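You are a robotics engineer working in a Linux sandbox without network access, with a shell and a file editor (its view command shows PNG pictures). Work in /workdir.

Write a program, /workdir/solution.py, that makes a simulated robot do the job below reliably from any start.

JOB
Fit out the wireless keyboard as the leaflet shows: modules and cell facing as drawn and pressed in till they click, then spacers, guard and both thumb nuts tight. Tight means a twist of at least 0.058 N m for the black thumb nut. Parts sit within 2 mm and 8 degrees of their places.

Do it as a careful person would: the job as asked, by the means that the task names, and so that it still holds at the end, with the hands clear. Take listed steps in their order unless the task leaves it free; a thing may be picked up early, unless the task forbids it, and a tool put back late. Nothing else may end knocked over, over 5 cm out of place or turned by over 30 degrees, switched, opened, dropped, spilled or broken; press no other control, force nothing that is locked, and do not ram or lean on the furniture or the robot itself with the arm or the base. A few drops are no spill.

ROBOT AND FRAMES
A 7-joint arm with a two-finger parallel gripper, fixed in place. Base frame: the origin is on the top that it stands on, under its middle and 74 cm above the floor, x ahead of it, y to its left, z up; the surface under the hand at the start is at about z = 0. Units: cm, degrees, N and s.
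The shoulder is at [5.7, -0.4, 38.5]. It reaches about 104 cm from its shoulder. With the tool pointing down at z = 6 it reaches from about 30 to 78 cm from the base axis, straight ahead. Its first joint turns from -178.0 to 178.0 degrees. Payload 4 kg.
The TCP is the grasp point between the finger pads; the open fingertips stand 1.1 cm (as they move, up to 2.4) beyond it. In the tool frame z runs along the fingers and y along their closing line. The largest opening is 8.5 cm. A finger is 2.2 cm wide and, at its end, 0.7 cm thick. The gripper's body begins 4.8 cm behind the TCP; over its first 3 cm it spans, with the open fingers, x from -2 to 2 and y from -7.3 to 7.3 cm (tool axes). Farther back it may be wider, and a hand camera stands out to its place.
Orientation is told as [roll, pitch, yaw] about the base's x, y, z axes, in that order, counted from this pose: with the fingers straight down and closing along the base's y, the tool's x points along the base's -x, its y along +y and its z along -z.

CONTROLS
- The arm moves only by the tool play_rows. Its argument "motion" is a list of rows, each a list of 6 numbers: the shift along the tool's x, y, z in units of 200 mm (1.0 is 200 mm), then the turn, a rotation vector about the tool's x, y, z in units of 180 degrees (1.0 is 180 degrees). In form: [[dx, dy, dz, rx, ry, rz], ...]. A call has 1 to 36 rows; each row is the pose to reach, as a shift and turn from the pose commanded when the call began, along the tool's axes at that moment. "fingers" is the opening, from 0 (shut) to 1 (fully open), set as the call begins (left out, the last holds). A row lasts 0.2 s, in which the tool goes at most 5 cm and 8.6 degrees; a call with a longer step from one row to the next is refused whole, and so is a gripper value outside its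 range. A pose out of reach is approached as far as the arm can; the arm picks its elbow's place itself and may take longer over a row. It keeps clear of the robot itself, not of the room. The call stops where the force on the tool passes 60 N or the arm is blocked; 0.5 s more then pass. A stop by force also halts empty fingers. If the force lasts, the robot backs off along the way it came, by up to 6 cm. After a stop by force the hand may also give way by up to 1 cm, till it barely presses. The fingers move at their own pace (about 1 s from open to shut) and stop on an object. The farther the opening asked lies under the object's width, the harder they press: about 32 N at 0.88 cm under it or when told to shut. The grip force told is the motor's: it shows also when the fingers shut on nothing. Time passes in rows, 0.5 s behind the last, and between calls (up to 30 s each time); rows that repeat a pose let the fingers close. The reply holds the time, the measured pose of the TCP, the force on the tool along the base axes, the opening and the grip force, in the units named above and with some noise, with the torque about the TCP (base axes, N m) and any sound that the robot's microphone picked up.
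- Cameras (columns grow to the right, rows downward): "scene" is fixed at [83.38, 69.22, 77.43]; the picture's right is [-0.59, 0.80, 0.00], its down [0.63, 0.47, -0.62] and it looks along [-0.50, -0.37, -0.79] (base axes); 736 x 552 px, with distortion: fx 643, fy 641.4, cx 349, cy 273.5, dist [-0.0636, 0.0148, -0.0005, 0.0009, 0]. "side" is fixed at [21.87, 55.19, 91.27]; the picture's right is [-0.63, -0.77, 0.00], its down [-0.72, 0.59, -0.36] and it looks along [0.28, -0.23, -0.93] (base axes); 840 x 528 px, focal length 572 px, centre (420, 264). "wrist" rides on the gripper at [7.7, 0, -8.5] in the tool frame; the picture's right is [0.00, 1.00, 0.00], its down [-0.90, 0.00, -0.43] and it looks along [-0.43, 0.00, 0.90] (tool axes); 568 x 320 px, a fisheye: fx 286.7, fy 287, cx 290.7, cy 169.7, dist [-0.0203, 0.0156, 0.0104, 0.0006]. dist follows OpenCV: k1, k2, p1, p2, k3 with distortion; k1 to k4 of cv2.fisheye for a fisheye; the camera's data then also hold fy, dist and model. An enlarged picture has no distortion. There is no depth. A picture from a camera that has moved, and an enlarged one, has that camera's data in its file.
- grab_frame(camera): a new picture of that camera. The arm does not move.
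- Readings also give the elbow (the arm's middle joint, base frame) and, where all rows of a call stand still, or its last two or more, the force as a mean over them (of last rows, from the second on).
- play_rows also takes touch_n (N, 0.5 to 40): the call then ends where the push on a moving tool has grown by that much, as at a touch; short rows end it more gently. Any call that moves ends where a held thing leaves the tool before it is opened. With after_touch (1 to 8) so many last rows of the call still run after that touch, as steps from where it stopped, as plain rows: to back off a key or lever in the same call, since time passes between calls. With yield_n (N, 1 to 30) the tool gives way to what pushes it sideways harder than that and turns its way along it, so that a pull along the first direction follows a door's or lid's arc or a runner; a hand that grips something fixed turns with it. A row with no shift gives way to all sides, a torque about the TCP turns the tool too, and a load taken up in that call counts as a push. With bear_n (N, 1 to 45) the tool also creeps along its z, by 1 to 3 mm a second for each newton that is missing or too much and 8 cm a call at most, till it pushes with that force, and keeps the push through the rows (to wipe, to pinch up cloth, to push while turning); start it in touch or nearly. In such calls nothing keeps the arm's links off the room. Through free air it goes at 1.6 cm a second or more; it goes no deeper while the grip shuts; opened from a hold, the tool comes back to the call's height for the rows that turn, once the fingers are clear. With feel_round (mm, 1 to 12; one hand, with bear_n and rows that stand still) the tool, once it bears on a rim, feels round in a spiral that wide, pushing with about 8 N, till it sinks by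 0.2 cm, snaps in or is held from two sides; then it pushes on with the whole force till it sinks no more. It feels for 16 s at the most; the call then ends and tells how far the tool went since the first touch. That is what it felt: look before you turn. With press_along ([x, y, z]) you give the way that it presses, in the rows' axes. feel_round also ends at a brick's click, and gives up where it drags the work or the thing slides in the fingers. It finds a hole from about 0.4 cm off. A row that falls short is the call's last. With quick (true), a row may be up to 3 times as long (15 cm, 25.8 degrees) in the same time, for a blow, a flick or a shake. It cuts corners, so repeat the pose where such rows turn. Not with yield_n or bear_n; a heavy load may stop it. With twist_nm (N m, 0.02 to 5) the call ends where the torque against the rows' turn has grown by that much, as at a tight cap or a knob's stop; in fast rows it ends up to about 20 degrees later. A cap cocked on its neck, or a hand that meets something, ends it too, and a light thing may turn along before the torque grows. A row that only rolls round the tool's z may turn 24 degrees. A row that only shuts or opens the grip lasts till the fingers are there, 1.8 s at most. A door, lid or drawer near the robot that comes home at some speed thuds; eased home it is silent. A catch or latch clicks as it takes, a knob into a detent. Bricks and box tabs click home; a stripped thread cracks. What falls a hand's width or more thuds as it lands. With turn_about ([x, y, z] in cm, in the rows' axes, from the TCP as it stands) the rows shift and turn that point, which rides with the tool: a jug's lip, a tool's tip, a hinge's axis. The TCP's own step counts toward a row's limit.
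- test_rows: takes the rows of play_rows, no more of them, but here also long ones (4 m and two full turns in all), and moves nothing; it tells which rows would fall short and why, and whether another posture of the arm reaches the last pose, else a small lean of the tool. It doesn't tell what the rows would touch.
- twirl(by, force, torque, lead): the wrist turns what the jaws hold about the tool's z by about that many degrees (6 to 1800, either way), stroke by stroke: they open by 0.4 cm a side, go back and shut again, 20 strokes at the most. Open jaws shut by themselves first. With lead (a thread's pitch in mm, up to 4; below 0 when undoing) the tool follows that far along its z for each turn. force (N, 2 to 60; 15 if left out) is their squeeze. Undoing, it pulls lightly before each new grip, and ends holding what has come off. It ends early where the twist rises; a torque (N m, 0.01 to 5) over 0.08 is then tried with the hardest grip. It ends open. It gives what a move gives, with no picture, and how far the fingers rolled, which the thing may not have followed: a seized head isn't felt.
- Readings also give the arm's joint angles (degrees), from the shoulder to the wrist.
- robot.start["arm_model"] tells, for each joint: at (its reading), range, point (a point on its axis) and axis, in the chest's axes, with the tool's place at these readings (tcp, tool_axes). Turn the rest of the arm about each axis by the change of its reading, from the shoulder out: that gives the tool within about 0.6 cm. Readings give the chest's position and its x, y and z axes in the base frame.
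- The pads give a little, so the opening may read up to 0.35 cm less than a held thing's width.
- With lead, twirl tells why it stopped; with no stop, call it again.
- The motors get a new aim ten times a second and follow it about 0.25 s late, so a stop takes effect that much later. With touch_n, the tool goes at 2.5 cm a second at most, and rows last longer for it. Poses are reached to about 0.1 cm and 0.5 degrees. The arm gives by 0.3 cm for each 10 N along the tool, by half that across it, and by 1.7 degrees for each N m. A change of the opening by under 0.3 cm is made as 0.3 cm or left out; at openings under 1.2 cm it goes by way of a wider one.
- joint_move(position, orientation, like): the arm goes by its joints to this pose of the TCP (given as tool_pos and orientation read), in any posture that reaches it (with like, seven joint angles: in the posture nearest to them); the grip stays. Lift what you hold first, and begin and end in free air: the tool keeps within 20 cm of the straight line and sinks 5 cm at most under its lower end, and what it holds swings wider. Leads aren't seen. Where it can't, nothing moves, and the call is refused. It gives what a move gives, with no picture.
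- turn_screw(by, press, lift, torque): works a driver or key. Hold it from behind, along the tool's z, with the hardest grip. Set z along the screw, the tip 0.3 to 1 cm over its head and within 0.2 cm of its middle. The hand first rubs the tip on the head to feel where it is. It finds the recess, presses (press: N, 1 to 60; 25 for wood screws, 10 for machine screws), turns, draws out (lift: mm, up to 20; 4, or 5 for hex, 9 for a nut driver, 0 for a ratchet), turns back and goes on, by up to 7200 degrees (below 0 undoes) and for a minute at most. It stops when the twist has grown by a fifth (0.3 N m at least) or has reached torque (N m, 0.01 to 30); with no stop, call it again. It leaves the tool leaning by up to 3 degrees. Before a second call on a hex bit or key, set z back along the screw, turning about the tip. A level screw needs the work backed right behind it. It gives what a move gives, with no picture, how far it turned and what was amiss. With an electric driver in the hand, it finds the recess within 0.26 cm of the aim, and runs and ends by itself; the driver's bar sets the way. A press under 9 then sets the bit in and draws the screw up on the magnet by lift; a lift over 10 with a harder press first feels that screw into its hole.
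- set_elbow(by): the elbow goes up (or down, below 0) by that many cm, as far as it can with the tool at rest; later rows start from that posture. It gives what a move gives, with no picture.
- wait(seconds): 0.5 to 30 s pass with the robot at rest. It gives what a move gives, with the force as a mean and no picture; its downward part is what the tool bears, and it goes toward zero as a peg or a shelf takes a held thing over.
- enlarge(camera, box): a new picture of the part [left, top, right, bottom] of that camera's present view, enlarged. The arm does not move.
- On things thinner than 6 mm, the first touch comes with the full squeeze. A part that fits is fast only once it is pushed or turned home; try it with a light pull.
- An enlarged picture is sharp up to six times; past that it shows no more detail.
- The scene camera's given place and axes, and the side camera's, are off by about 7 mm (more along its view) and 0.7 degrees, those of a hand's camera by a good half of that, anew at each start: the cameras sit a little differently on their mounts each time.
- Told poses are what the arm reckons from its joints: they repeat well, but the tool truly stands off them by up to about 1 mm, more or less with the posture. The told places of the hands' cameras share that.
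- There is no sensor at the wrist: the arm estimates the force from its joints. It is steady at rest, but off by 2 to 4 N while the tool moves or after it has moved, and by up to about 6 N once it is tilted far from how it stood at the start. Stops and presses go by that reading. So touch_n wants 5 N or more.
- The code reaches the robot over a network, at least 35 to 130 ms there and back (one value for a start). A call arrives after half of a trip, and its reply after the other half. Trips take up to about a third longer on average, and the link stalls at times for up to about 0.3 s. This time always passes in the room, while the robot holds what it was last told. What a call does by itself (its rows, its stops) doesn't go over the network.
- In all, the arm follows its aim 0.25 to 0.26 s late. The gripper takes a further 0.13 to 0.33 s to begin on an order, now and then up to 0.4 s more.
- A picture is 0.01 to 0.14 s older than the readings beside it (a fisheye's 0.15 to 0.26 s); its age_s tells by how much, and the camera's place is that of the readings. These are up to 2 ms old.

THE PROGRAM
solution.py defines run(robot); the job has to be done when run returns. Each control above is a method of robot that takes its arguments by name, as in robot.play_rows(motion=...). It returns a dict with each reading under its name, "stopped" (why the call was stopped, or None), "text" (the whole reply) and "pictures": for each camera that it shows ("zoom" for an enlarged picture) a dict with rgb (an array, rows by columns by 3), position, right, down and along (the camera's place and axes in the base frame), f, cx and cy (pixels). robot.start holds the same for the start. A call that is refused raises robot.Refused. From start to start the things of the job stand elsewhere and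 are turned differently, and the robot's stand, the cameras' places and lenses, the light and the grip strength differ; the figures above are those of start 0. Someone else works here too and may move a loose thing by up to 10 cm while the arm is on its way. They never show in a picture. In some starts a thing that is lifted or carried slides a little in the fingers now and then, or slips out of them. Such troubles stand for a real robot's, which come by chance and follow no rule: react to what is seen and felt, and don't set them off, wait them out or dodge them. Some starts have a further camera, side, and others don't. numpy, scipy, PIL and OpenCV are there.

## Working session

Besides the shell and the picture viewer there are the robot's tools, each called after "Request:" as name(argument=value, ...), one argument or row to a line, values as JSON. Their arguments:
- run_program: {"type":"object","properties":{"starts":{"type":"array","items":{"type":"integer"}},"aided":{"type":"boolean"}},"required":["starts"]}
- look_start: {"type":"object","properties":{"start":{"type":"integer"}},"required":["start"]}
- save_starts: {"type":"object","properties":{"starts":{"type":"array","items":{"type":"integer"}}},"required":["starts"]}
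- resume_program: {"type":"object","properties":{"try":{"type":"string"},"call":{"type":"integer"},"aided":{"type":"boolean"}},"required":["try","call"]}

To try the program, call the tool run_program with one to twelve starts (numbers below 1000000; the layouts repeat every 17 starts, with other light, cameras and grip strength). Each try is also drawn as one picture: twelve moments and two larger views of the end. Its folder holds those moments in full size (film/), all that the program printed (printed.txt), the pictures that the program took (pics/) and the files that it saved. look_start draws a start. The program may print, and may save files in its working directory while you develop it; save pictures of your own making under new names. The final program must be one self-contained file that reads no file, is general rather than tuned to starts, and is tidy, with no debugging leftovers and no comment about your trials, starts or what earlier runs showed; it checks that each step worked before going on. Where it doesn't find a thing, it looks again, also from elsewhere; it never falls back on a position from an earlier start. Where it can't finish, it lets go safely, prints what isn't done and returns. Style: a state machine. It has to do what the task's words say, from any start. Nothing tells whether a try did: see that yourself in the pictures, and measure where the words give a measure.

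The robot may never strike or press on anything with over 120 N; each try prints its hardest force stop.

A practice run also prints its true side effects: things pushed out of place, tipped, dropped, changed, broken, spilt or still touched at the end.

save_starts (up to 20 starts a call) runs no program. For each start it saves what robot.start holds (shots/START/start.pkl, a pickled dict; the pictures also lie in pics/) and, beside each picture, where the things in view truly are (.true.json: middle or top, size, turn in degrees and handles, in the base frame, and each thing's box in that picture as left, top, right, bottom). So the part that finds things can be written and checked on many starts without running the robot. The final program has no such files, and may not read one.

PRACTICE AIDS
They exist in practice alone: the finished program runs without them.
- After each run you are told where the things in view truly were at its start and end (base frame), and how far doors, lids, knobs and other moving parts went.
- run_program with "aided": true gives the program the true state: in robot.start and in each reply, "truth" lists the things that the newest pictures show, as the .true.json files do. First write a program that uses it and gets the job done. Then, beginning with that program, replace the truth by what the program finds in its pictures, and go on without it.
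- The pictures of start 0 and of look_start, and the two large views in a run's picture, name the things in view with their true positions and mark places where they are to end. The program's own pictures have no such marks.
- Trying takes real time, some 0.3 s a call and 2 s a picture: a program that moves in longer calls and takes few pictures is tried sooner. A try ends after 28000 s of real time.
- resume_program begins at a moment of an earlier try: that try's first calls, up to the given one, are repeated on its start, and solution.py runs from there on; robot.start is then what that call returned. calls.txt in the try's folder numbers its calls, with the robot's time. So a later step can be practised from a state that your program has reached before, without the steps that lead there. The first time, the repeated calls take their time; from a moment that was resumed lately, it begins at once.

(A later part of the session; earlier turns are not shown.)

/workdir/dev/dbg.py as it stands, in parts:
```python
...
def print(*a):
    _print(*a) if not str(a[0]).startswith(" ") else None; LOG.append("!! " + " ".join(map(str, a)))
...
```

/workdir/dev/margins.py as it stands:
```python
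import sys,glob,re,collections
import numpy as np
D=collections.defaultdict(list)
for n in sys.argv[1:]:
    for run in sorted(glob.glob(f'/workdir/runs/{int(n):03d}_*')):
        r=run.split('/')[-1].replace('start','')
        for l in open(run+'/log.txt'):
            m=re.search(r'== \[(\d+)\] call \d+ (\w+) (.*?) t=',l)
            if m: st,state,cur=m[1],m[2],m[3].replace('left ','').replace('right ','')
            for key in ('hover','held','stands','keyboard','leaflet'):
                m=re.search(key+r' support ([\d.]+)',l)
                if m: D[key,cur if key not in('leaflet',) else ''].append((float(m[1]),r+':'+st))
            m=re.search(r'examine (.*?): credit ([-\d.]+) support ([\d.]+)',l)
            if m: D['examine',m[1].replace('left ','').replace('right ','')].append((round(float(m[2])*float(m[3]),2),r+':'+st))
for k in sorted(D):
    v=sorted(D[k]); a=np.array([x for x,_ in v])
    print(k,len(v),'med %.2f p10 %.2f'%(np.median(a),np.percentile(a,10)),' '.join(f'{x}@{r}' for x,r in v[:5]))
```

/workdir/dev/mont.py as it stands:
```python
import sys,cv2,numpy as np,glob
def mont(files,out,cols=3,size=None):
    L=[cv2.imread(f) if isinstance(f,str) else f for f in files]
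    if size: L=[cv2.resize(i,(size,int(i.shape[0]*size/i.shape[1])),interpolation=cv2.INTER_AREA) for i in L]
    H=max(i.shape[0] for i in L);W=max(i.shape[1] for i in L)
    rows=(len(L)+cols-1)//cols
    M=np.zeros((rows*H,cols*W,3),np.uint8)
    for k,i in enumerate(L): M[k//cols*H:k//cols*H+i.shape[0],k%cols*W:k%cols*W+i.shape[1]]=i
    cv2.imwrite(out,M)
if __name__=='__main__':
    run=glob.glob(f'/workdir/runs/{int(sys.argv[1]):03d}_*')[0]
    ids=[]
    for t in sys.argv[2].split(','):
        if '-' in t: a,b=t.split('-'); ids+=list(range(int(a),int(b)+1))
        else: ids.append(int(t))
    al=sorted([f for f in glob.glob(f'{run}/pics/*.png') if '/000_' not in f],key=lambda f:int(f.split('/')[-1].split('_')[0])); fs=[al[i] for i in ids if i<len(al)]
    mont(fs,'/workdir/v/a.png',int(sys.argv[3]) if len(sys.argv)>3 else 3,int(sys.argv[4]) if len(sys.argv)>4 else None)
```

```bash
cd /workdir && cat src/s5_eyes.py && python dev/margins.py 57
```

```text
# ---------------------------------------------------------------- looking

class Eyes:
    """Aims the cameras, and learns how they truly sit on their mounts."""

    def __init__(self, arm, pilot, room):
        self.arm, self.pilot, self.room = arm, pilot, room
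        self.lenses = arm.robot.start["pictures"]
        self.corrections = {camera: np.eye(4) for camera in self.lenses}
        self.white = np.ones(3)
        self.mount = inverse(arm.pose) @ View(self.lenses["wrist"], np.eye(4)).told

    def enlarge(self, camera, corners):
        try:
            picture = self.arm.robot.enlarge(camera=camera, box=[int(round(c)) for c in corners])["pictures"]["zoom"]
        except self.arm.robot.Refused as refusal:
            raise Setback(f"no picture: {refusal}")
        return View(picture, self.corrections[camera], self.white)

    def overview(self, camera):
        return self.enlarge(camera, (0, 0, *self.lenses[camera]["rgb"].shape[1::-1]))

    def snap(self, point, radius):
        """A picture from the hand of what lies within radius of the point."""
        self.arm.rest()
        lens = self.lenses["wrist"]
        size = np.array(lens["rgb"].shape[1::-1])
        local = carry(inverse(self.arm.pose @ self.mount @ self.corrections["wrist"]), point)
        middle = unit(local[:2]) * np.radians(angle(local, Z)) * lens["f"] + [lens["cx"], lens["cy"]]
        half = np.clip(lens["f"] * np.arctan(radius / norm(local)), 47, size.min() / 2)
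        middle = np.clip(middle, half, size - half)
        view = self.enlarge("wrist", np.r_[middle - half, middle + half])
        view.told = self.arm.pose @ self.mount
        view.pose = view.told @ self.corrections["wrist"]
        fingers = Shape([("black", box(*spans)) for spans in finger_boxes(self.arm.opening)], 10)
        view.masks = [(fingers, self.arm.pose)]
        return view

    def stance(self, point, R, distance, up=0.0, aside=0.0):
        """The hand's pose from which the point appears that many degrees off the picture's middle."""
        sight = self.mount[:3, :3] @ turn([up, aside, 0]) @ Z
        return pose(point - R @ (self.mount[:3, 3] + sight * distance), R)

    def vantages(self, point, radius, distance, slope, unlike, apart):
        """The handiest poses, with their postures, that show the point from a side unlike that of the views given."""
        hand, options, best = self.pilot.hand(), [], []
        offsets = list(itertools.product((4, 15), (0, -18, 18))) if radius < 0.3 * distance else [(4, 0)]
        for azimuth, pitch, (up, aside) in itertools.product(range(0, 360, 20), (-15, 0, 15, 30, 50), offsets):
            T = self.stance(point, hand_axes(azimuth, pitch), distance, up, aside)
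            back = carry(T, self.mount[:3, 3]) - point
            if slope[0] <= angle(back, Z) <= slope[1] and 0.38 < self.pilot.kinematics.stretch(T) < 0.98 \
                    and all(abs(wrap(heading(back) - heading(view.eye - point))) >= apart for view in unlike):
                step = gap(self.arm.pose, T)
                options.append((norm(step[3:]) + 2 * norm(step[:3]) + abs(pitch), T, point + back))
        for _, T, eye in sorted(options, key=lambda option: option[0]):
            if len(best) < 6 and self.room.in_sight(eye, point[None]) and self.room.clearance(carry(T, hand)) > 2:
                q = self.pilot.posture(T, self.arm.joints)
                if q is not None:
                    best.append((np.abs(q - self.arm.joints).max() + abs(q[2]), T, q))
        return [option[1:] for option in sorted(best, key=lambda option: option[0])[::3]]

    def look(self, point, radius, distance=19.0, sides=2):
        """Pictures of what lies round the point from several sides, as far as the arm can get there."""
        views = []
        for slope, apart, farther in [((26, 46), 65, 1)] * sides + [((15, 55), 35, 1), ((10, 60), 25, 1.4)]:
            if len(views) < sides and any(self.pilot.gets_to(*place) for place in
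                                          self.vantages(point, radius, distance * farther, slope, views, apart)):
                views.append(self.snap(point, radius))
        return views

    def find_board(self, cameras):
        """The kit's rough pose, from the first of these cameras that shows it."""
        for camera in cameras:
            score, kit = match_board(self.overview(camera))
            note(f"board {camera} score {score:.2f}", kit[:3, 3], heading(kit[:3, 0]))  #dbg
            if score > 0.55:
                return kit
        raise Setback("no camera shows the kit board")

    def find_leaflet(self, kit):
        foot = carry(kit, [0, 19, 5])
        for distance, pitch, azimuth in itertools.product((45, 40, 35), (-22, -12), (-90, -110, -70)):
            T = self.stance(foot, hand_axes(heading(kit[:3, 0]) + azimuth, pitch), distance)
            q = self.pilot.posture(T, self.arm.joints)
            if q is not None and self.room.clearance(carry(T, self.pilot.hand())) > 2 and self.pilot.gets_to(T, q):
                views = [self.snap(foot, 40)]
                guesses = sweep_level(LEAFLET, kit @ pose([0, 17, 0]), views, (15, 6), range(-15, 16))
                fit = firmest(LEAFLET, guesses, views, (6, 4, 3, 2), (1, 1, 0.02, 0.02, 0.02, 2))
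                note(f"leaflet support {fit.support:.2f}", distance, pitch, azimuth)  #dbg
                if fit.support > 0.5:
                    return fit.pose
        raise Setback("the leaflet was not made out")

    def calibrate(self, kit):
        """Views the keyboard from several sides; that gives both its pose and the hand camera's true mount."""
        yaw, sightings = heading(kit[:3, 0]), []
        stances = [(-90, 0, 30)] + [(azimuth, pitch, 21) for azimuth, pitch in
                                    ((-90, -22), (-30, 0), (30, 0), (90, 0), (150, 0), (180, -20), (-150, 0), (-90, 45))]
        while stances:
            middle = carry(kit, [0, ROW, DECK])
            poses = [self.stance(middle, hand_axes(yaw + azimuth, pitch), distance, 6) for azimuth, pitch, distance in stances]
            postures = [self.pilot.posture(T, self.arm.joints) for T in poses]
            k = int(np.argmin([np.inf if q is None else abs(q - self.arm.joints).max() for q in postures])) if sightings else 0
            stances.pop(k)
            if postures[k] is None or self.room.clearance(carry(poses[k], self.pilot.hand())) < 2:
                continue
            self.pilot.travel(poses[k], postures[k])
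            view = self.snap(middle, 8.5 if sightings else 15)
            rough, alike = slide_onto(KEYBOARD, kit, view, 2 if sightings else 7)
            fit = Fit(KEYBOARD, rough, [view], (10, 8, 6, 4, 3, 2), (1, 1, 1, 2, 2, 4))
            if alike > 0.4 and fit.support > 0.4:
                kit = kit if sightings else level(fit.pose, 0)
                sightings.append((view, fit))
        if len(sightings) < 5:
            raise Setback("the keyboard was not made out from enough sides")
        kit, views = self.solve_mount(sightings, kit), [view for view, _ in sightings]
        for reaches in ((10, 8, 6, 4, 3, 2), (5, 3, 2)):
            for view in views:
                view.pose = view.told @ self.corrections["wrist"]
            fits = [Fit(KEYBOARD, kit, [view], reaches, (0.3, 0.3, 0.3, 1, 1, 1)) for view in views]
            best = max(fit.support for fit in fits)
            kit = self.solve_mount([(view, fit) for view, fit in zip(views, fits) if fit.support > 0.85 * best], kit)
        deck = carry(kit, box(np.linspace(-8, 8, 33), (-3.9, -3.6, 1.6), [DECK]))
        colours = np.vstack([view.sample(view.project(deck)[None])[0] for view in views])
        self.white = self.white * np.median(colours / colours[:, 1:2], axis=0)
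        return kit

    def solve_mount(self, sightings, kit):
        play = np.diag(np.square([0.03, 0.03, 0.03, 0.06, 0.06, 0.06]))
        weights = [np.linalg.cholesky(np.linalg.inv(np.linalg.inv(fit.certainty) + play)).T for _, fit in sightings]

        def unpack(x):
            return pose(x[:3], turn(x[3:6])), nudged(kit, x[6:9], Z * x[9])

        def errors(x):
            correction, true_kit = unpack(x)
            return np.concatenate([W @ gap(view.told @ correction @ inverse(view.pose) @ fit.pose, true_kit)
                                   for W, (view, fit) in zip(weights, sightings)] + [x[:6] / 0.5, [unpack(x)[1][2, 3] / 0.1]])

        solved = least_squares(errors, np.zeros(10), loss="soft_l1")
        self.corrections["wrist"], kit = unpack(solved.x)
        return kit

('examine', 'blue module') 26 med 3.85 p10 1.03 -0.0@057_177:15 -0.0@057_185:6 0.31@057_180:6 1.75@057_177:9 2.55@057_180:2
('examine', 'cell') 15 med 3.09 p10 2.58 2.28@057_179:2 2.58@057_175:2 2.59@057_182:2 2.69@057_181:2 2.89@057_179:33
('examine', 'guard') 12 med 26.45 p10 24.05 23.85@057_176:2 23.97@057_185:2 24.81@057_178:2 25.87@057_183:2 25.9@057_177:2
('examine', 'purple module') 21 med 3.09 p10 2.33 1.27@057_178:2 1.48@057_175:2 2.33@057_174:2 2.36@057_175:25 2.73@057_179:2
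('examine', 'red module') 22 med 2.71 p10 0.84 -0.01@057_180:20 0.47@057_182:2 0.77@057_179:2 1.48@057_176:2 2.0@057_184:20
('examine', 'spacer') 31 med 1.31 p10 0.96 0.65@057_183:2 0.88@057_181:2 0.91@057_181:2 0.96@057_184:2 0.98@057_176:2
('examine', 'thumb nut') 38 med 1.02 p10 0.63 -0.03@057_181:81 0.52@057_182:74 0.57@057_177:77 0.61@057_175:2 0.64@057_181:81
('held', 'blue module') 56 med 0.84 p10 0.76 0.49@057_180:4 0.67@057_180:5 0.71@057_177:19 0.72@057_183:9 0.73@057_177:8
('held', 'cell') 40 med 0.79 p10 0.72 0.61@057_179:31 0.62@057_179:32 0.67@057_183:35 0.7@057_183:37 0.72@057_174:39
('held', 'guard') 36 med 0.73 p10 0.59 0.54@057_180:67 0.56@057_178:59 0.57@057_183:59 0.58@057_175:71 0.6@057_180:67
('held', 'purple module') 53 med 0.80 p10 0.72 0.64@057_179:21 0.69@057_183:29 0.7@057_179:20 0.71@057_175:28 0.72@057_175:23
('held', 'red module') 46 med 0.69 p10 0.52 0.28@057_183:17 0.29@057_183:15 0.48@057_179:14 0.51@057_179:14 0.52@057_183:21
('held', 'spacer') 83 med 0.94 p10 0.80 0.24@057_182:39 0.26@057_182:41 0.66@057_179:42 0.77@057_179:44 0.78@057_178:52
('held', 'thumb nut') 98 med 0.62 p10 0.55 0.45@057_178:77 0.48@057_177:75 0.49@057_178:77 0.51@057_177:76 0.52@057_182:66
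('hover', 'blue module') 24 med 0.94 p10 0.74 0.03@057_177:13 0.03@057_185:4 0.71@057_180:4 0.8@057_177:7 0.85@057_177:19
('hover', 'cell') 15 med 0.78 p10 0.74 0.69@057_175:34 0.74@057_184:36 0.75@057_176:28 0.76@057_177:43 0.76@057_185:41
('hover', 'guard') 12 med 0.81 p10 0.70 0.68@057_174:59 0.7@057_175:69 0.7@057_181:63 0.71@057_179:56 0.76@057_178:57
('hover', 'purple module') 21 med 0.91 p10 0.76 0.59@057_178:20 0.75@057_179:20 0.76@057_179:23 0.81@057_184:25 0.83@057_180:29
('hover', 'red module') 20 med 0.90 p10 0.63 0.06@057_174:15 0.14@057_180:18 0.68@057_179:12 0.83@057_181:18 0.83@057_182:12
('hover', 'spacer') 31 med 0.92 p10 0.80 0.43@057_175:42 0.76@057_179:42 0.77@057_179:49 0.8@057_175:55 0.84@057_184:44
('hover', 'thumb nut') 37 med 0.63 p10 0.57 0.53@057_177:89 0.56@057_177:75 0.56@057_182:72 0.57@057_174:69 0.57@057_178:67
('keyboard', 'blue module') 12 med 0.89 p10 0.83 0.82@057_180:12 0.83@057_178:6 0.83@057_183:9 0.85@057_179:6 0.88@057_184:6
('keyboard', 'cell') 12 med 0.89 p10 0.86 0.85@057_180:45 0.86@057_175:36 0.88@057_178:37 0.88@057_179:36 0.88@057_183:37
('keyboard', 'guard') 12 med 0.54 p10 0.49 0.47@057_183:59 0.49@057_180:67 0.5@057_184:60 0.51@057_177:70 0.51@057_178:59
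('keyboard', 'purple module') 12 med 0.94 p10 0.92 0.92@057_178:29 0.92@057_180:37 0.93@057_175:28 0.93@057_176:22 0.93@057_179:25
('keyboard', 'red module') 12 med 0.94 p10 0.92 0.91@057_183:21 0.92@057_178:14 0.93@057_179:14 0.93@057_181:20 0.94@057_184:17
('keyboard', 'spacer') 24 med 0.90 p10 0.79 0.75@057_177:56 0.77@057_179:44 0.78@057_179:51 0.81@057_183:45 0.82@057_180:53
('keyboard', 'thumb nut') 25 med 0.70 p10 0.60 0.58@057_179:65 0.59@057_174:71 0.59@057_182:87 0.62@057_178:69 0.62@057_178:77
('leaflet', '') 12 med 0.85 p10 0.76 0.73@057_180:1 0.76@057_183:1 0.78@057_179:1 0.8@057_178:1 0.83@057_175:1
('stands', 'blue module') 24 med 0.92 p10 0.89 0.89@057_175:9 0.89@057_177:22 0.89@057_179:7 0.9@057_174:10 0.9@057_174:12
('stands', 'cell') 24 med 0.66 p10 0.57 0.53@057_180:46 0.56@057_179:39 0.56@057_182:36 0.59@057_183:40 0.6@057_180:48
('stands', 'guard') 12 med 0.79 p10 0.75 0.72@057_179:60 0.75@057_175:73 0.75@057_183:61 0.76@057_185:70 0.78@057_174:63
('stands', 'purple module') 15 med 0.81 p10 0.75 0.69@057_180:40 0.73@057_176:25 0.77@057_179:28 0.77@057_182:28 0.79@057_181:34
('stands', 'red module') 21 med 0.88 p10 0.84 0.7@057_184:18 0.84@057_178:17 0.84@057_180:26 0.85@057_178:15 0.85@057_180:24
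('stands', 'spacer') 24 med 0.88 p10 0.81 0.76@057_182:54 0.81@057_176:40 0.81@057_178:47 0.81@057_179:53 0.82@057_179:46
('stands', 'thumb nut') 24 med 0.67 p10 0.62 0.59@057_182:69 0.61@057_174:82 0.62@057_176:76 0.63@057_177:86 0.63@057_182:90
```

```bash
cd /workdir && for s in 182:37,44 183:13,22 184:16,23 176:64,72; do st=${s%%:*}; r=${s##*:}; a=${r%%,*}; b=${r##*,}; echo "=== $st"; awk -v a="[$a]" -v b="[$b]" 'index($0,a){p=1} index($0,b){p=0} p' runs/057_start$st/log.txt | cut -c1-220; done
```

```text
=== 182
   == [37] call 297 end_step cell t=478
   == [38] call 297 begin_step left spacer t=478
   == [39] call 297 pick left spacer t=478
   grasp width 1.2 open 2.3 lean 0 work 0.0 cost 0.01 (pic 64)
   hover support 0.95 [-0.05  0.02  0.   -0.05 -0.11  0.08]
   shut 1.16 22.9 (pic 65)
   held support 0.24 [ 0.06  0.   -0.    0.41  1.43 40.21]
!! pick: the left spacer was not made out between the fingers
   == [40] call 310 recover left spacer t=496
   == [41] call 311 lay_down left spacer t=498
   lay work 1.0 then 0.00 lean 0 [14.  9.  2.] 1 (pic 66)
   held support 0.26 [-0.03  0.02 -0.    0.78  0.29 50.23]
   touched 0.98
   == [42] call 319 locate left spacer t=511 (pic 67) (pic 68)
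   examine left spacer: credit 1.56 support 0.92 tilt 0 yaw 90 [58.9  24.53  1.99] 1
   == [43] call 325 pick left spacer t=517
   grasp width 1.2 open 2.3 lean 0 work 0.0 cost 0.01 (pic 69)
   hover support 0.87 [-0.04 -0.    0.   -0.01  0.04  0.11]
   shut 1.16 22.8 (pic 70)
   held support 0.97 [ 0.01  0.01 -0.01  0.07 -0.07 -0.85]
=== 183
   == [13] call 170 end_step blue module t=305
   == [14] call 170 begin_step red module t=305
   == [15] call 170 pick red module t=305
   grasp width 2.8 open 3.9 lean 0 work 1.0 cost 1.18 (pic 45)
   hover support 0.95 [-0.   -0.03  0.02  0.39 -0.28 -0.06]
   shut 2.75 42.2 (pic 46)
   held support 0.29 [-0.11  0.01 -0.03  0.34 -0.38 -1.11]
!! pick: the red module was not made out between the fingers
   == [16] call 182 recover red module t=324
   == [17] call 183 lay_down red module t=326
   lay work 1.0 then 0.21 lean 0 [13.    6.    1.88] 1 (pic 47)
   held support 0.28 [-0.11  0.   -0.02  0.11 -1.82 -1.05]
   == [18] call 191 locate red module t=343 (pic 48) (pic 49)
   examine red module: credit 3.33 support 0.84 tilt 0 yaw 60 [49.86 18.24  1.91] 2
   == [19] call 197 pick red module t=349
   grasp width 1.6 open 2.7 lean 0 work 0.0 cost 0.12 (pic 50)
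   hover support 0.87 [ 0.05  0.02  0.02  0.04  0.12 -0.06]
   shut 1.6 42.2 (pic 51)
   held support 0.61 [-0.01 -0.06 -0.02 -0.02 -0.53 -0.17]
   == [20] call 213 bring red module t=377
   == [21] call 215 line_up red module t=380 (pic 52)
   held support 0.52 [ 0.    0.    0.01 -0.28  0.29 -0.12] (pic 53)
   held support 0.52 [ 0.03  0.01 -0.03 -0.16 -0.01 -0.12] (pic 54)
   keyboard support 0.91 [ 0.04 -0.02 -0.02] [ 0.01 -0.02 -0.02 -0.01  0.    0.05]
=== 184
   == [16] call 180 bring red module t=315
   == [17] call 183 line_up red module t=324 (pic 47)
   held support 0.77 [ 0.04  0.01 -0.04 -0.36  0.84 -0.06] (pic 48)
   held support 0.73 [ 0.03 -0.   -0.04  0.1   0.02 -0.12] (pic 49)
   keyboard support 0.94 [-0.02  0.04 -0.01] [-0.02  0.01 -0.01 -0.01 -0.   -0.06]
   == [18] call 191 set_down red module t=333
   touch True landing 0.43 [-0.01  0.03  0.57 -0.06 -0.14 -0.27]
   plug 16 [0.   0.02 0.55] [-1.3, -0.7, 15.4]
   felt round 3 [-0.06 -0.17  0.29] [4.7, 1.3, 7.7] None
   plug 16 [-0.07 -0.17  0.3 ] [1.4, -0.2, 16.3]
   plug 22 [-0.06 -0.16  0.29] [-0.2, -1.7, 22.6] (pic 50)
   stands support 0.70 [-0.09 -0.18 -0.01  0.62  0.86 -1.3 ]
!! set_down: the red module does not stand on its seat
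   == [19] call 202 recover red module t=365
   == [20] call 202 locate red module t=365 (pic 51) (pic 52)
   examine red module: credit 2.30 support 0.87 tilt 3 yaw 179 [42.63 33.71  3.5 ] 2
   == [21] call 208 press_home red module t=372
   top 0.24
!!     ['heard: snap']
   bear 24 -0.1 [-3.2, -2.2, 22.5]
   eased -0.02 [1.4, 2.2, 3.0]
   == [22] call 218 check red module t=398 (pic 53)
   stands support 0.89 [-0.02 -0.12  0.04  0.53  1.12 -1.11]
=== 176
   == [64] call 374 begin_step right thumb nut t=791
   == [65] call 374 pick right thumb nut t=791
   grasp width 1.6 open 2.7 lean 0 work 0.0 cost 0.01 (pic 84)
   hover support 0.67 [-0.02 -0.02  0.    0.   -0.02 -1.93]
   shut 1.6 30.4 (pic 85)
   held support 0.63 [ 0.01 -0.07 -0.02 -0.04 -0.57 -0.08]
   == [66] call 390 bring right thumb nut t=813
   == [67] call 392 line_up right thumb nut t=816 (pic 86)
   held support 0.60 [ 0.01 -0.   -0.02  0.04 -0.17 -0.09] (pic 87)
   held support 0.67 [ 0.19  0.   -0.24 -0.08  2.02 -0.32] (pic 88)
   keyboard support 0.74 [-0.01  0.05 -0.  ] [-0.02 -0.   -0.   -0.   -0.01  0.11]
!! line_up: the right thumb nut has slid in the fingers
   == [68] call 398 recover right thumb nut t=821
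   == [69] call 400 lay_down right thumb nut t=827
   lay work 1.0 then 0.00 lean 1 [13.5  -0.5   1.88] 1 (pic 89)
   held support 0.67 [-0.02  0.    0.02 -0.18 -0.36 -0.03]
   == [70] call 408 locate right thumb nut t=840 (pic 90) (pic 91)
   examine right thumb nut: credit 1.56 support 0.76 tilt 0 yaw 63 [38.71 53.66  1.89] 1
   == [71] call 414 pick right thumb nut t=847
   grasp width 1.6 open 2.7 lean 0 work 0.0 cost 0.01 (pic 92)
   hover support 0.63 [-0.02 -0.01  0.01  0.11 -0.    0.45]
   shut 1.6 29.4 (pic 93)
   held support 0.70 [-0.01 -0.01 -0.   -0.1  -1.16 -0.14]
```

```bash
cd /workdir && cat dev/pics.py && python dev/pics.py 57_182:64,65,66,69,70 57_183:45,46,47,51 2>&1 | tail -3
```

```text
"""python dev/pics.py RUN_START ids [cols] [size]: montage of the debug pictures"""
import sys,pickle,glob,cv2,numpy as np
sys.path.insert(0,'/workdir/dev')
from mont import mont
def ids(s):
    out=[]
    for t in s.split(','):
        if '-' in t: a,b=t.split('-'); out+=list(range(int(a),int(b)+1))
        else: out.append(int(t))
    return out
if __name__=='__main__':
    L=[]
    specs=[a for a in sys.argv[1:] if ':' in a]; rest=[int(a) for a in sys.argv[1:] if ':' not in a]
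    for spec in specs:
        r,i=spec.split(':'); a,b=r.split('_')
        S=pickle.load(open(f'/workdir/runs/{int(a):03d}_start{b}/shots.pkl','rb'))
        for k in ids(i):
            im=cv2.imdecode(S[k]['pic']['rgb'],1)[:,:,::-1].copy(); cv2.putText(im,f'{r}:{k}',(5,25),0,0.9,(0,255,255),2); L.append(im)
    mont(L,'/workdir/v/a.png',rest[0] if rest else 4,rest[1] if len(rest)>1 else 400)
```

```bash
cd /workdir && python dev/pics.py 57_182:64,65,66,69,70 57_183:45,46,47,51 5 380
```

```text
(no output)
```

View /workdir/v/a.png

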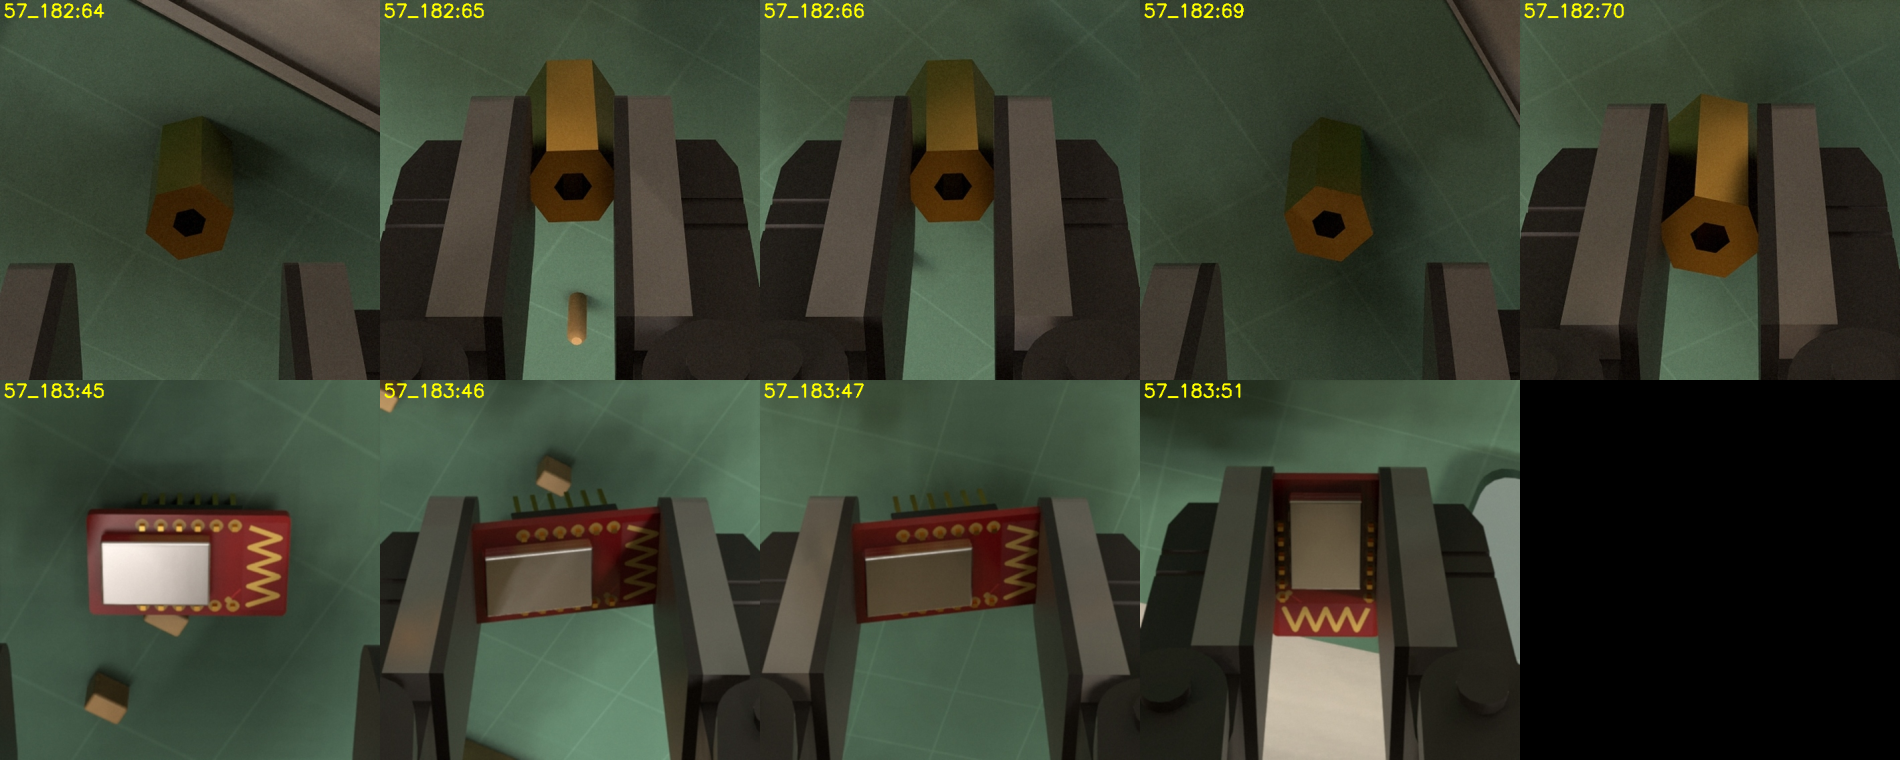

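```bash
cd /workdir && cat src/s2_vision.py
```

```text
# ---------------------------------------------------------------- pictures

class View:
    """An enlarged picture and the pose of the camera that took it."""

    def __init__(self, picture, correction, white=(1, 1, 1)):
        axes = np.array([picture["right"], picture["down"], picture["along"]]).T
        self.told = pose(picture["position"], Rotation.from_matrix(axes).as_matrix())
        self.pose = self.told @ correction
        self.f, self.centre = picture["f"], np.array([picture["cx"], picture["cy"]])
        self.image = cv2.GaussianBlur(np.float32(picture["rgb"] / white), (0, 0), 0.8)
        self.size = np.array(self.image.shape[1::-1])
        self.masks = []

    @property
    def eye(self):
        return self.pose[:3, 3]

    def project(self, points):
        q = (points - self.eye) @ self.pose[:3, :3]
        return q[..., :2] / np.maximum(q[..., 2:], 1e-3) * self.f + self.centre

    def rays(self, pixels):
        flat = (pixels - self.centre) / self.f
        return unit(np.concatenate([flat, np.ones_like(flat[..., :1])], -1) @ self.pose[:3, :3].T)

    def holds(self, pixels, border=3):
        return ((pixels >= border) & (pixels < self.size - border)).all(-1)

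    def scale(self, point):
        """Pixels for each cm at that point."""
        return self.f / ((point - self.eye) @ self.pose[:3, 2])

    def sample(self, pixels, blur=0.0):
        image = cv2.GaussianBlur(self.image, (0, 0), blur) if blur > 0.5 else self.image
        pixels = pixels.astype(np.float32)
        return cv2.remap(image, pixels[..., 0], pixels[..., 1], cv2.INTER_LINEAR, borderMode=cv2.BORDER_REPLICATE)

    def edge_map(self, faint):
        """At each pixel a vector at twice the angle of the edge there, of length 1 for a clear one."""
        smooth = cv2.GaussianBlur(self.image, (0, 0), 1.1)
        dx, dy = (cv2.Sobel(smooth, -1, *order) / (smooth.mean(2, keepdims=True) + 40) for order in ((1, 0), (0, 1)))
        twofold = np.dstack([(dx * dx - dy * dy).sum(2), 2 * (dx * dy).sum(2)])
        return twofold / (norm(twofold)[..., None] + faint)

    def cast(self, shape, T, rays):
        return shape.cast(carry(inverse(T), self.eye), rays @ T[:3, :3])

    def hidden(self, rays, depth):
        """Which rays meet one of the things in front (masks) short of the given depth."""
        covered = np.zeros(len(rays), bool)
        for shape, T in self.masks:
            covered |= self.cast(shape, T, rays)[1] < depth
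        return covered


def outline(shape, T, view, fine=True):
    """The edge points that the view shows, with their pixels and their normals in the picture."""
    index = shape.edges_seen(carry(inverse(T), view.eye), fine)
    points = carry(T, shape.dots[index])
    pixels = view.project(points)
    normals = unit(view.project(points + 0.01 * shape.tangents[index] @ T[:3, :3].T) - pixels)[:, ::-1] * [-1, 1]
    keep = view.holds(pixels, 5)
    for side in (-4, 4):
        keep &= ~view.hidden(view.rays(pixels + side * normals), norm(points - view.eye))
    return points[keep], pixels[keep], normals[keep]


def edge_offsets(view, pixels, normals, reach):
    """Along each normal, the offset of the nearest clear edge and its contrast."""
    steps = np.arange(-np.ceil(reach) - 2, np.ceil(reach) + 3)
    line = pixels[:, None] + normals[:, None] * steps[:, None]
    across = (normals[:, ::-1] * [1, -1])[:, None]
    colour = sum(view.sample(line + w * across) for w in (-2, 0, 2)) / 3
    slope = norm(colour[:, 2:] - colour[:, :-2]) / ((colour[:, 2:] + colour[:, :-2]).mean(2) / 2 + 40)
    before, here, after = slope[:, :-2], slope[:, 1:-1], slope[:, 2:]
    steps = steps[2:-2]
    merit = np.minimum(here, 0.4) * ((here >= before) & (here > after)) * np.exp(-0.5 * (steps / (0.6 * reach)) ** 2)
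    pick = np.arange(len(pixels)), merit.argmax(1)
    fine = 0.5 * (before - after)[pick] / ((before + after - 2 * here)[pick] - 1e-9)
    return steps[pick[1]] + np.clip(fine, -0.5, 0.5), here[pick] * (merit[pick] > 0)


class Fit:
    """A pose laid on the edges in pictures. support is the share of the outline that the pictures bear out.

    doubt tells how far the pose may be from T: three shifts along the axes given, and three turns about them.
    """

    def __init__(self, shape, T, views, reaches, doubt=(1, 1, 1, 20, 20, 20), axes=np.eye(3)):
        play = [0.03 * view.scale(T[:3, 3]) if len(views) > 1 else 1e-3 for view in views for _ in "uv"]
        frame = block_diag(axes, axes, np.eye(len(play)))
        prior = frame / np.square(np.r_[doubt, play]) @ frame.T
        self.pose, self.support, self.certainty = T, 0.0, prior[:6, :6]
        self.slips = np.zeros((len(views), 2))
        for reach in reaches:
            J, offsets, contrast = (np.concatenate(column) for column in zip(*(
                self.equations(shape, view, k, reach) for k, view in enumerate(views))))
            if len(J) < 10:
                return
            clear = np.clip((contrast - 0.02) / 0.08, 0, 1)
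            step, pull = np.zeros(len(prior)), prior @ np.r_[gap(self.pose, T), -self.slips.ravel()]
            for width in np.maximum(0.7, 0.6 * reach * 0.75 ** np.arange(6)):
                weights = clear / (1 + ((offsets - J @ step) / width) ** 2) ** 2 / 4
                normal = J.T @ (J * weights[:, None]) + prior
                step = np.linalg.solve(normal, J.T @ (weights * offsets) + pull)
            self.pose, self.certainty = nudged(self.pose, step[:3], step[3:6]), normal[:6, :6]
            self.slips += step[6:].reshape(-1, 2)
            self.support = np.mean(clear * (np.abs(offsets - J @ step) < 1.2))

    def equations(self, shape, view, k, reach):
        points, pixels, normals = outline(shape, self.pose, view, reach < 6)
        if not len(points):
            return np.zeros((0, 6 + self.slips.size)), [], []
        shift = np.stack([((view.project(points + 1e-4 * e) - pixels) * normals).sum(1) for e in (X, Y, Z)], 1) / 1e-4
        spin = np.radians(np.cross(points - self.pose[:3, 3], shift))
        slip = np.kron(np.eye(len(self.slips))[k], normals)
        return (np.hstack([shift, spin, slip]), *edge_offsets(view, pixels + self.slips[k], normals, reach))


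def firmest(shape, guesses, *terms):
    """Of the fits that start from these guesses, the one with the most support."""
    return max((Fit(shape, guess, *terms) for guess in guesses), key=lambda fit: fit.support)


def pixel_grid(low, high, step):
    return np.dstack(np.meshgrid(np.arange(low[0], high[0], step), np.arange(low[1], high[1], step)))


def slide_onto(shape, T, view, reach, grain=0.15):
    """Slides a drawing of the shape over the picture by up to reach; gives the pose and how alike they are there."""
    middle = carry(T, shape.corners.mean(0))
    step = max(2.0, grain * view.scale(middle))
    corners = view.project(carry(T, shape.corners))
    low, high = np.maximum(corners.min(0), 0), np.minimum(corners.max(0), view.size)
    if (high - low).min() < 8 * step:
        return T, 0.0
    grid = pixel_grid(low, high, step)
    rays = view.rays(grid.reshape(-1, 2))
    solid, depth = view.cast(shape, T, rays)
    drawing = np.float32([np.mean(COLOURS[paint]) for paint in shape.paints])[solid].reshape(grid.shape[:2])
    known = (np.isfinite(depth) & ~view.hidden(rays, depth)).reshape(grid.shape[:2]).astype(np.float32)
    margin = int(reach * view.scale(middle) / step) + 1
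    seen = view.sample(pixel_grid(low - margin * step, high + margin * step, step), step / 2).mean(2)
    alike = np.nan_to_num(cv2.matchTemplate(seen, drawing, cv2.TM_CCOEFF_NORMED, mask=known), posinf=0, neginf=0)
    _, best, _, at = cv2.minMaxLoc(alike)
    ray = view.rays(view.project(middle) + (np.array(at) - margin) * step)
    return nudged(T, view.eye + ray * (middle - view.eye)[2] / ray[2] - middle), best


def sweep(shape, T, views, shifts, spins, step):
    """Of the poses shifted and turned from T, those in which the shape's outline best meets the edges."""
    maps = [cv2.GaussianBlur(view.edge_map(0.1), (0, 0), 0.5 * step * view.scale(T[:3, 3])) for view in views]
    seen, found = [], []
    for view in views:
        index = shape.edges_seen(carry(inverse(T), view.eye), False)
        toward = carry(T, shape.dots[index]) - view.eye
        index = index[~view.hidden(unit(toward), norm(toward) - 0.05)]
        seen.append(index[np.linspace(0, len(index) - 1, min(len(index), 150)).astype(int)])
    for spin in spins if all(map(len, seen)) else ():
        turned, merit = nudged(T, spin=spin), 0
        for view, edges, index in zip(views, maps, seen):
            points = carry(turned, shape.dots[index])
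            a, b = unit(view.project(points + 0.01 * shape.tangents[index] @ turned[:3, :3].T) - view.project(points)).T
            q = np.float32((points - view.eye) @ view.pose[:3, :3]) + np.float32(shifts @ view.pose[:3, :3])[:, None]
            met = cv2.remap(edges, q[..., :2] / q[..., 2:] * np.float32(view.f) + np.float32(view.centre), None, cv2.INTER_NEAREST)
            merit = merit + met.reshape(len(q), -1) @ np.float32(np.c_[b * b - a * a, -2 * a * b].ravel())
        found.append((merit.max(), nudged(turned, shifts[merit.argmax()])))
    return [T for _, T in sorted(found, key=lambda entry: -entry[0])[:3]] or [T]


def sweep_level(shape, T, views, reach, turns, step=0.3):
    """A sweep over shifts on the level and turns about the vertical."""
    shifts = box(ladder(reach[0], step), ladder(reach[1], step), [0]) @ T[:3, :3].T
    return sweep(shape, T, views, shifts, np.outer(turns, Z), step)


def tint(colours):
    """Colours in terms that shade changes little: two ratios and a muted brightness."""
    logs = np.log(np.asarray(colours, np.float32) + 10)
    return np.stack([logs[..., 0] - logs[..., 1], logs[..., 2] - logs[..., 1], 0.15 * logs.mean(-1)], -1)


def likeness(tints, paint):
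    """From 0 to 1, how well each tint goes with the range of the paint's shades."""
    least = np.full(tints.shape[:-1], np.inf, np.float32)
    shades = tint(SHADES[paint])
    for a, b in zip(shades, shades[1:]):
        share = np.clip((tints - a) @ (b - a) / ((b - a) @ (b - a)), 0, 1)
        least = np.minimum(least, norm(tints - a - share[..., None] * (b - a)))
    return 1 / (1 + (least / 0.1) ** 4)


def commonness(tints, examples):
    """From 0 to 1, how usual each tint is among the examples, or among their shadows."""
    def cells(values):
        return tuple(np.clip((values - [-1, -1, 0.3]) / 0.025, 0, [79, 79, 23]).astype(int).reshape(-1, 3).T)

    counts = np.zeros((80, 80, 24))
    for darker, weight in enumerate((1, 0.6, 0.4, 0.2, 0.1, 0.04)):
        np.add.at(counts, cells(examples - [0, 0, 0.03 * darker]), weight / len(examples))
    return np.tanh(gaussian_filter(counts, (1.2, 1.2, 0.8))[cells(tints)] / 0.001).reshape(tints.shape[:-1])


class Pattern:
    """Spots on a shape's faces and dots on its long edges, with the directions from which each one shows."""

    def __init__(self, shape, marks):
        self.marks, self.bulk = np.array(marks), shape.bulk
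        dice = np.random.default_rng(0)
        hulls = [ConvexHull(points) for points in shape.solids]
        triangles = np.vstack([hull.points[hull.simplices] for hull in hulls])
        areas = norm(np.cross(triangles[:, 1] - triangles[:, 0], triangles[:, 2] - triangles[:, 0])) / 2
        pick = np.searchsorted(np.cumsum(areas), (np.arange(500) + 0.5) / 500 * areas.sum())
        spots = (triangles[pick] * dice.dirichlet((1, 1, 1), 500)[..., None]).sum(1)
        normals = np.vstack([hull.equations[:, :3] for hull in hulls])[pick] * areas.sum() / 500
        paints = np.repeat(shape.paints, [len(hull.simplices) for hull in hulls])[pick]
        self.directions = unit(dice.normal(size=(400, 3)))
        exposed = np.array([shape.cast(eye, unit(spots - eye))[1] > norm(spots - eye) - 0.001 for eye in 19 * self.directions])
        keep = exposed.any(0)
        self.spots, self.normals, self.exposed = np.float32(spots[keep]), np.float32(normals[keep]), exposed[:, keep]
        self.paints, self.layers = np.unique(paints[keep], return_inverse=True)
        seen = [shape.edges_seen(eye, False) for eye in 19 * self.directions]
        picks = np.array([index[np.linspace(0, len(index) - 1, 100).astype(int)] for index in seen])
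        self.dots, self.tangents = np.float32(shape.dots[picks]), np.float32(shape.tangents[picks])
        self.length = np.array([len(index) for index in seen]) * 0.1


class Match:
    """Rates many poses of a pattern at once by the colours and the edges in one view."""
    STEP = 4

    def __init__(self, pattern, view, centre, radius):
        self.pattern, self.view, self.scale = pattern, view, view.scale(centre) / self.STEP
        grid = pixel_grid((0, 0), view.size, self.STEP)
        tints = tint(view.sample(grid, 1.5))
        shown = ~view.hidden(view.rays(grid.reshape(-1, 2)), norm(centre - view.eye) + 0.5).reshape(grid.shape[:2])
        around = shown & (norm(grid - view.project(centre)) > radius * view.scale(centre))
        usual = 0.25 if "glass" in pattern.paints else commonness(tints, tints[around if around.sum() > 500 else shown])
        maps = [np.clip(np.log((likeness(tints, paint) + 0.02) / (usual + 0.02)) / 3, -1, 1) for paint in pattern.paints]
        maps += list(cv2.resize(view.edge_map(0.3), grid.shape[1::-1], interpolation=cv2.INTER_AREA).transpose(2, 0, 1))
        self.sharp = np.float32(maps) * shown

    def blur(self, width):
        self.maps = gaussian_filter(self.sharp, (0, width * self.scale, width * self.scale))
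        self.maps[-2:] *= np.hypot(1, 1.6 * width * self.scale)
        self.maps[:, [0, -1]] = self.maps[:, :, [0, -1]] = 0

    def rate(self, R, t, slip=(0, 0)):
        pattern, view = self.pattern, self.view
        toward = np.float32((unit(view.eye - t)[:, None] @ R)[:, 0])
        side = (toward @ pattern.directions.T).argmax(1)
        axes, origin = np.float32(R.transpose(0, 2, 1) @ view.pose[:3, :3]), np.float32((t - view.eye) @ view.pose[:3, :3])[:, None]

        def cells(q):
            return [np.clip((q[..., k] / np.maximum(q[..., 2], 1) * view.f + view.centre[k] + slip[k]) / self.STEP + 0.5, 0, size - 1).astype(np.int32)
                    for k, size in zip((1, 0), self.maps.shape[1:])]

        rows, columns = cells(pattern.spots @ axes + origin)
        colour = (np.maximum(toward @ pattern.normals.T, 0) * pattern.exposed[side] * self.maps[pattern.layers, rows, columns]).sum(1)
        rows, columns = cells(pattern.dots[side] @ axes + origin)
        a, b = np.moveaxis((pattern.tangents[side] @ axes)[..., :2], 2, 0)
        edge = (b * b - a * a) * self.maps[-2, rows, columns] - 2 * a * b * self.maps[-1, rows, columns]
        return colour + 0.25 * pattern.length[side] * (edge - 0.3 * (a * a + b * b)).mean(1)


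def breed(matches, R, t, freedom, count):
    """Breeds the best from many guesses at a pose; gives the leading ones that differ from each other."""
    dice, marks, bulk = np.random.default_rng(0), matches[0].pattern.marks, matches[0].pattern.bulk
    stages = [(0.2, 200, 4), (0.1, 80, 5), (0.05, 30, 6), (0.025, 12, 6)] + [(0.025, 30, 8), (0.012, 20, 10)] * int(bulk > 2)
    for width, kept, rounds in stages:
        for match in matches:
            match.blur(width * bulk)
        merit = sum(match.rate(R, t) for match in matches)
        leaders = distinct(marks @ R.transpose(0, 2, 1) + t[:, None], merit, kept)
        R, t, merit = R[leaders], t[leaders], merit[leaders]
        for _ in range(rounds):
            steps = width * dice.uniform(0.2, 1, (12 * len(R), 1)) * dice.normal(size=(12 * len(R), 6)) @ freedom
            young_R, young_t = Rotation.from_rotvec(steps[:, 3:]).as_matrix() @ np.tile(R, (12, 1, 1)), np.tile(t, (12, 1)) + bulk * steps[:, :3]
            young = sum(match.rate(young_R, young_t) for match in matches)
            best = young.reshape(12, -1).argmax(0) * len(R) + np.arange(len(R))
            better = young[best] > merit
            R[better], t[better], merit[better] = young_R[best[better]], young_t[best[better]], young[best[better]]
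    return [pose(t[k], R[k]) for k in distinct(marks @ R.transpose(0, 2, 1) + t[:, None], merit, count)]


def distinct(marks, merit, count):
    order, leaders = np.argsort(-merit), []
    while len(order) and len(leaders) < count:
        leaders.append(order[0])
        order = order[norm(marks[order] - marks[order[0]]).max(1) > 0.3]
    return leaders


@functools.lru_cache(None)
def pattern_of(kind):
    return Pattern(LOOKS[kind], MARKS[kind])


def best_fit(fits, matches):
    """Of (odds, fit) pairs the likeliest fit; its credit is how well both edges and colours bear it out."""
    for odds, fit in fits:
        merit = np.mean([match.rate(fit.pose[None, :3, :3], fit.pose[None, :3, 3], slip) for match, slip in zip(matches, fit.slips)])
        fit.credit = odds * fit.support * merit
    return max((fit for _, fit in fits), key=lambda fit: fit.credit)


def recognise(kind, views, spot, ground):
    """The fit of a part that lies about there: at rest on the ground or, less likely, leaning on something."""
    shape, dice, count = SHAPES[kind], np.random.default_rng(0), 10000
    matches = [Match(pattern_of(kind), view, spot, shape.radius + 1) for view in views]
    R, t = Rotation.random(count, random_state=0).as_matrix(), spot + dice.normal(size=(count, 3)) * [0.55, 0.55, 0.35] * shape.bulk
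    fits = [(0.88, Fit(shape, T, views, (12, 8, 6, 4, 3, 2))) for T in breed(matches, R, t, np.eye(6), 3)]
    rest = (R[:, 2] @ shape.ups.T).argmax(1)
    R = Rotation.from_rotvec(dice.uniform(0, 2 * np.pi, (count, 1)) * Z).as_matrix() @ np.array([righting(up) for up in shape.ups])[rest]
    t[:, 2], propped = ground + shape.heights[rest], kind == "guard"
    fits += [(1.0, Fit(shape, T, views, (10, 8, 6, 4, 3, 2), (1, 1, 0.03 + propped, 0.3, 0.3, 20)))
             for T in breed(matches, R, t, np.diag([1, 1, propped, 0, 0, 1]), 4)]
    return best_fit(fits, matches)


def confirm(shape, T, view):
    """The fit of a part that should be lying at T."""
    doubt = (0.15, 0.15, 0.02, 0.3, 0.3, 2)
    guesses = [T, Fit(shape, T, [view], (14, 10, 6), doubt).pose]
    guesses += sweep_level(shape, T, [view], (0.25, 0.25), np.arange(-2, 3) / shape.bulk, 0.03)
    return firmest(shape, guesses, [view], (6, 4, 3, 2), doubt)


def follow(kind, view, T, hand):
    """The fit of a held part that should be at T, but may have slid or swung between the pads."""
    shape, axes, step = SHAPES[kind], hand[:3, :3], 2.5 / view.scale(T[:3, 3])
    sight, closing, swing = unit(T[:3, 3] - view.eye), axes[:, 1], np.clip(115 * step / shape.radius, 1.5, 3.5)
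    doubt = (0.3, 0.03, 0.03, 0.1, 1.5, 0.2) if kind == "guard" else (0.15, 0.1, 0.06, 1, 2, 2)

    def best(starts, shifts, swings):
        guesses = [guess for start in starts for guess in sweep(shape, start, [view], shifts, np.outer(swings, closing), step)]
        return firmest(shape, guesses, [view], (5, 4, 3, 2), doubt, axes)

    spun = [T @ pose(R=turn(Z * spin)) for spin in (range(0, 60, 10) if kind == "spacer" else (0,))]
    stayed = best(spun, box(ladder(0.14, step), ladder(0.1, step), [0]) @ axes.T, ladder(swing, swing))
    slides = box(ladder(0.8, step), ladder(0.1, step), ladder(0.6, 0.15)) @ np.array([np.cross(closing, sight), closing, sight])
    slid = best([stayed.pose if stayed.support > 0.5 else T], slides, ladder(12 * swing, swing))
    return slid if slid.support > 1.15 * stayed.support + 0.02 else stayed


def match_board(view, step=0.5):
    """How well the view shows the green of the board round the keyboard, and the kit's pose in which it does so best."""
    ground = pixel_grid((-30, -100), (125, 125), step)
    red, green, blue = np.moveaxis((view.image + 8) / np.percentile(view.image + 8, 90, axis=(0, 1)), 2, 0)
    pixels = view.project(np.dstack([ground, np.full(ground.shape[:2], BOARD_TOP)])).astype(np.float32)
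    greenness = np.where((green > 1.18 * red) & (green > 0.97 * blue), 1, -1).astype(np.float32)
    seen = cv2.remap(greenness, pixels[..., 0], pixels[..., 1], cv2.INTER_LINEAR)
    patch, found = pixel_grid((-36, -36), (36.1, 36.1), step), []
    for yaw in range(0, 360, 2):
        x, y = np.moveaxis(patch @ turn(Z * yaw)[:2, :2], 2, 0)
        x = np.abs(x)
        expected = 2.0 * ((x < 29) & (np.abs(y) < 11.5)) - ((x < 32) & (np.abs(y) < 14.5))
        expected[(x < 11) & (y > -11.5) & (y < 2.8)] = -1
        expected[(x < 11) & (y > 5) & (y < 12)] = 0
        _, score, _, at = cv2.minMaxLoc(cv2.matchTemplate(seen, np.float32(expected / np.abs(expected).sum()), cv2.TM_CCORR))
        found.append((score, pose([*(ground[at[1], at[0]] + 36), 0], turn(Z * yaw))))
    return max(found, key=lambda entry: entry[0])


def blobs(kind, views, room, middle, radius):
    """Spots that stand out in the part's colours where no known thing has them, the strongest first."""
    grid = pixel_grid(middle[:2] - radius, middle[:2] + radius, 0.25)
    points = np.dstack([grid, room.floor(grid.reshape(-1, 2), ("board", "keyboard", "guard")).reshape(grid.shape[:2]) + 0.7])
    strength, shown = 0, 0
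    for view in views:
        pixels = view.project(points)
        rays, tints = view.rays(pixels.reshape(-1, 2)), tint(view.sample(pixels, 0.08 * view.scale(middle)))
        known = room.paints_met(view.eye, rays).reshape(grid.shape[:2])
        clear = view.holds(pixels) & ~view.hidden(rays, np.inf).reshape(known.shape) & (known != "paper")
        marks = 0
        for paint, weight in TELLTALES[kind].items():
            like = likeness(tints, paint)
            like -= cv2.morphologyEx(cv2.GaussianBlur(like, (0, 0), 1), cv2.MORPH_OPEN, np.ones((int(13 * SHAPES[kind].bulk),) * 2))
            marks += weight * np.maximum(like, 0) * cv2.erode(np.uint8(clear & (known != paint)), np.ones((4, 4)))
        marks *= np.where(np.isin(known, ("", "mat")), 1, 0.4)
        strength, shown = strength + np.sqrt(gaussian_filter(marks, 1.6 * SHAPES[kind].radius + 0.5)), shown + clear
    strength = (strength / np.maximum(shown, 1.5)) ** 2
    peaks = (strength == cv2.dilate(strength, np.ones((9, 9)))) & (strength > 0.012)
    return sorted(zip(strength[peaks], points[peaks]), key=lambda peak: -peak[0])
```

```bash
cd /workdir && cat > dev/lint.py <<'EOF'
import ast,sys,re,builtins
src=''.join(l for f in sorted(__import__('glob').glob('/workdir/src/s*.py')) for l in open(f) if not l.rstrip('\n').endswith('#dbg'))
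t=ast.parse(src)
loads=[n.id for n in ast.walk(t) if isinstance(n,ast.Name) and isinstance(n.ctx,ast.Load)]
attrs=[n.attr for n in ast.walk(t) if isinstance(n,ast.Attribute) and isinstance(n.ctx,ast.Load)]
defined=set(dir(builtins))
for n in ast.walk(t):
    if isinstance(n,(ast.FunctionDef,ast.ClassDef)):
        defined.add(n.name)
        if n.name not in loads and n.name not in attrs and not n.name.startswith('__'): print('unused def',n.name,n.lineno)
    if isinstance(n,(ast.Import,ast.ImportFrom)):
        for a in n.names:
            nm=(a.asname or a.name).split('.')[0]; defined.add(nm)
            if nm not in loads: print('unused import',nm)
    if isinstance(n,ast.Name) and isinstance(n.ctx,ast.Store): defined.add(n.id)
    if isinstance(n,ast.arg): defined.add(n.arg)
    if isinstance(n,ast.ExceptHandler) and n.name: defined.add(n.name)
    if isinstance(n,ast.Attribute) and isinstance(n.ctx,ast.Store) and n.attr not in attrs: print('unused attr',n.attr,n.lineno)
    if isinstance(n,ast.FunctionDef):
        st={m.id for m in ast.walk(n) if isinstance(m,ast.Name) and isinstance(m.ctx,ast.Store)}|{a.arg for a in n.args.args}|{m.name for m in ast.walk(n) if isinstance(m,ast.ExceptHandler) and m.name}
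        ld={m.id for m in ast.walk(n) if isinstance(m,ast.Name) and isinstance(m.ctx,ast.Load)}
        for v in st-ld-{'_','self'}: print('unused local',v,'in',n.name,n.lineno)
for n in t.body:
    if isinstance(n,ast.Assign):
        for m in ast.walk(n):
            if isinstance(m,ast.Name) and isinstance(m.ctx,ast.Store) and m.id not in loads and m.id!='_': print('unused global',m.id)
print('undefined',set(loads)-defined)
print('longest',max(len(l) for l in src.split('\n')),'lines',src.count('\n'))
EOF
python dev/lint.py
```

```text
unused local count in keyboard_solids 215
unused local row in keyboard_solids 215
unused attr reply 800
undefined set()
longest 151 lines 1935
```

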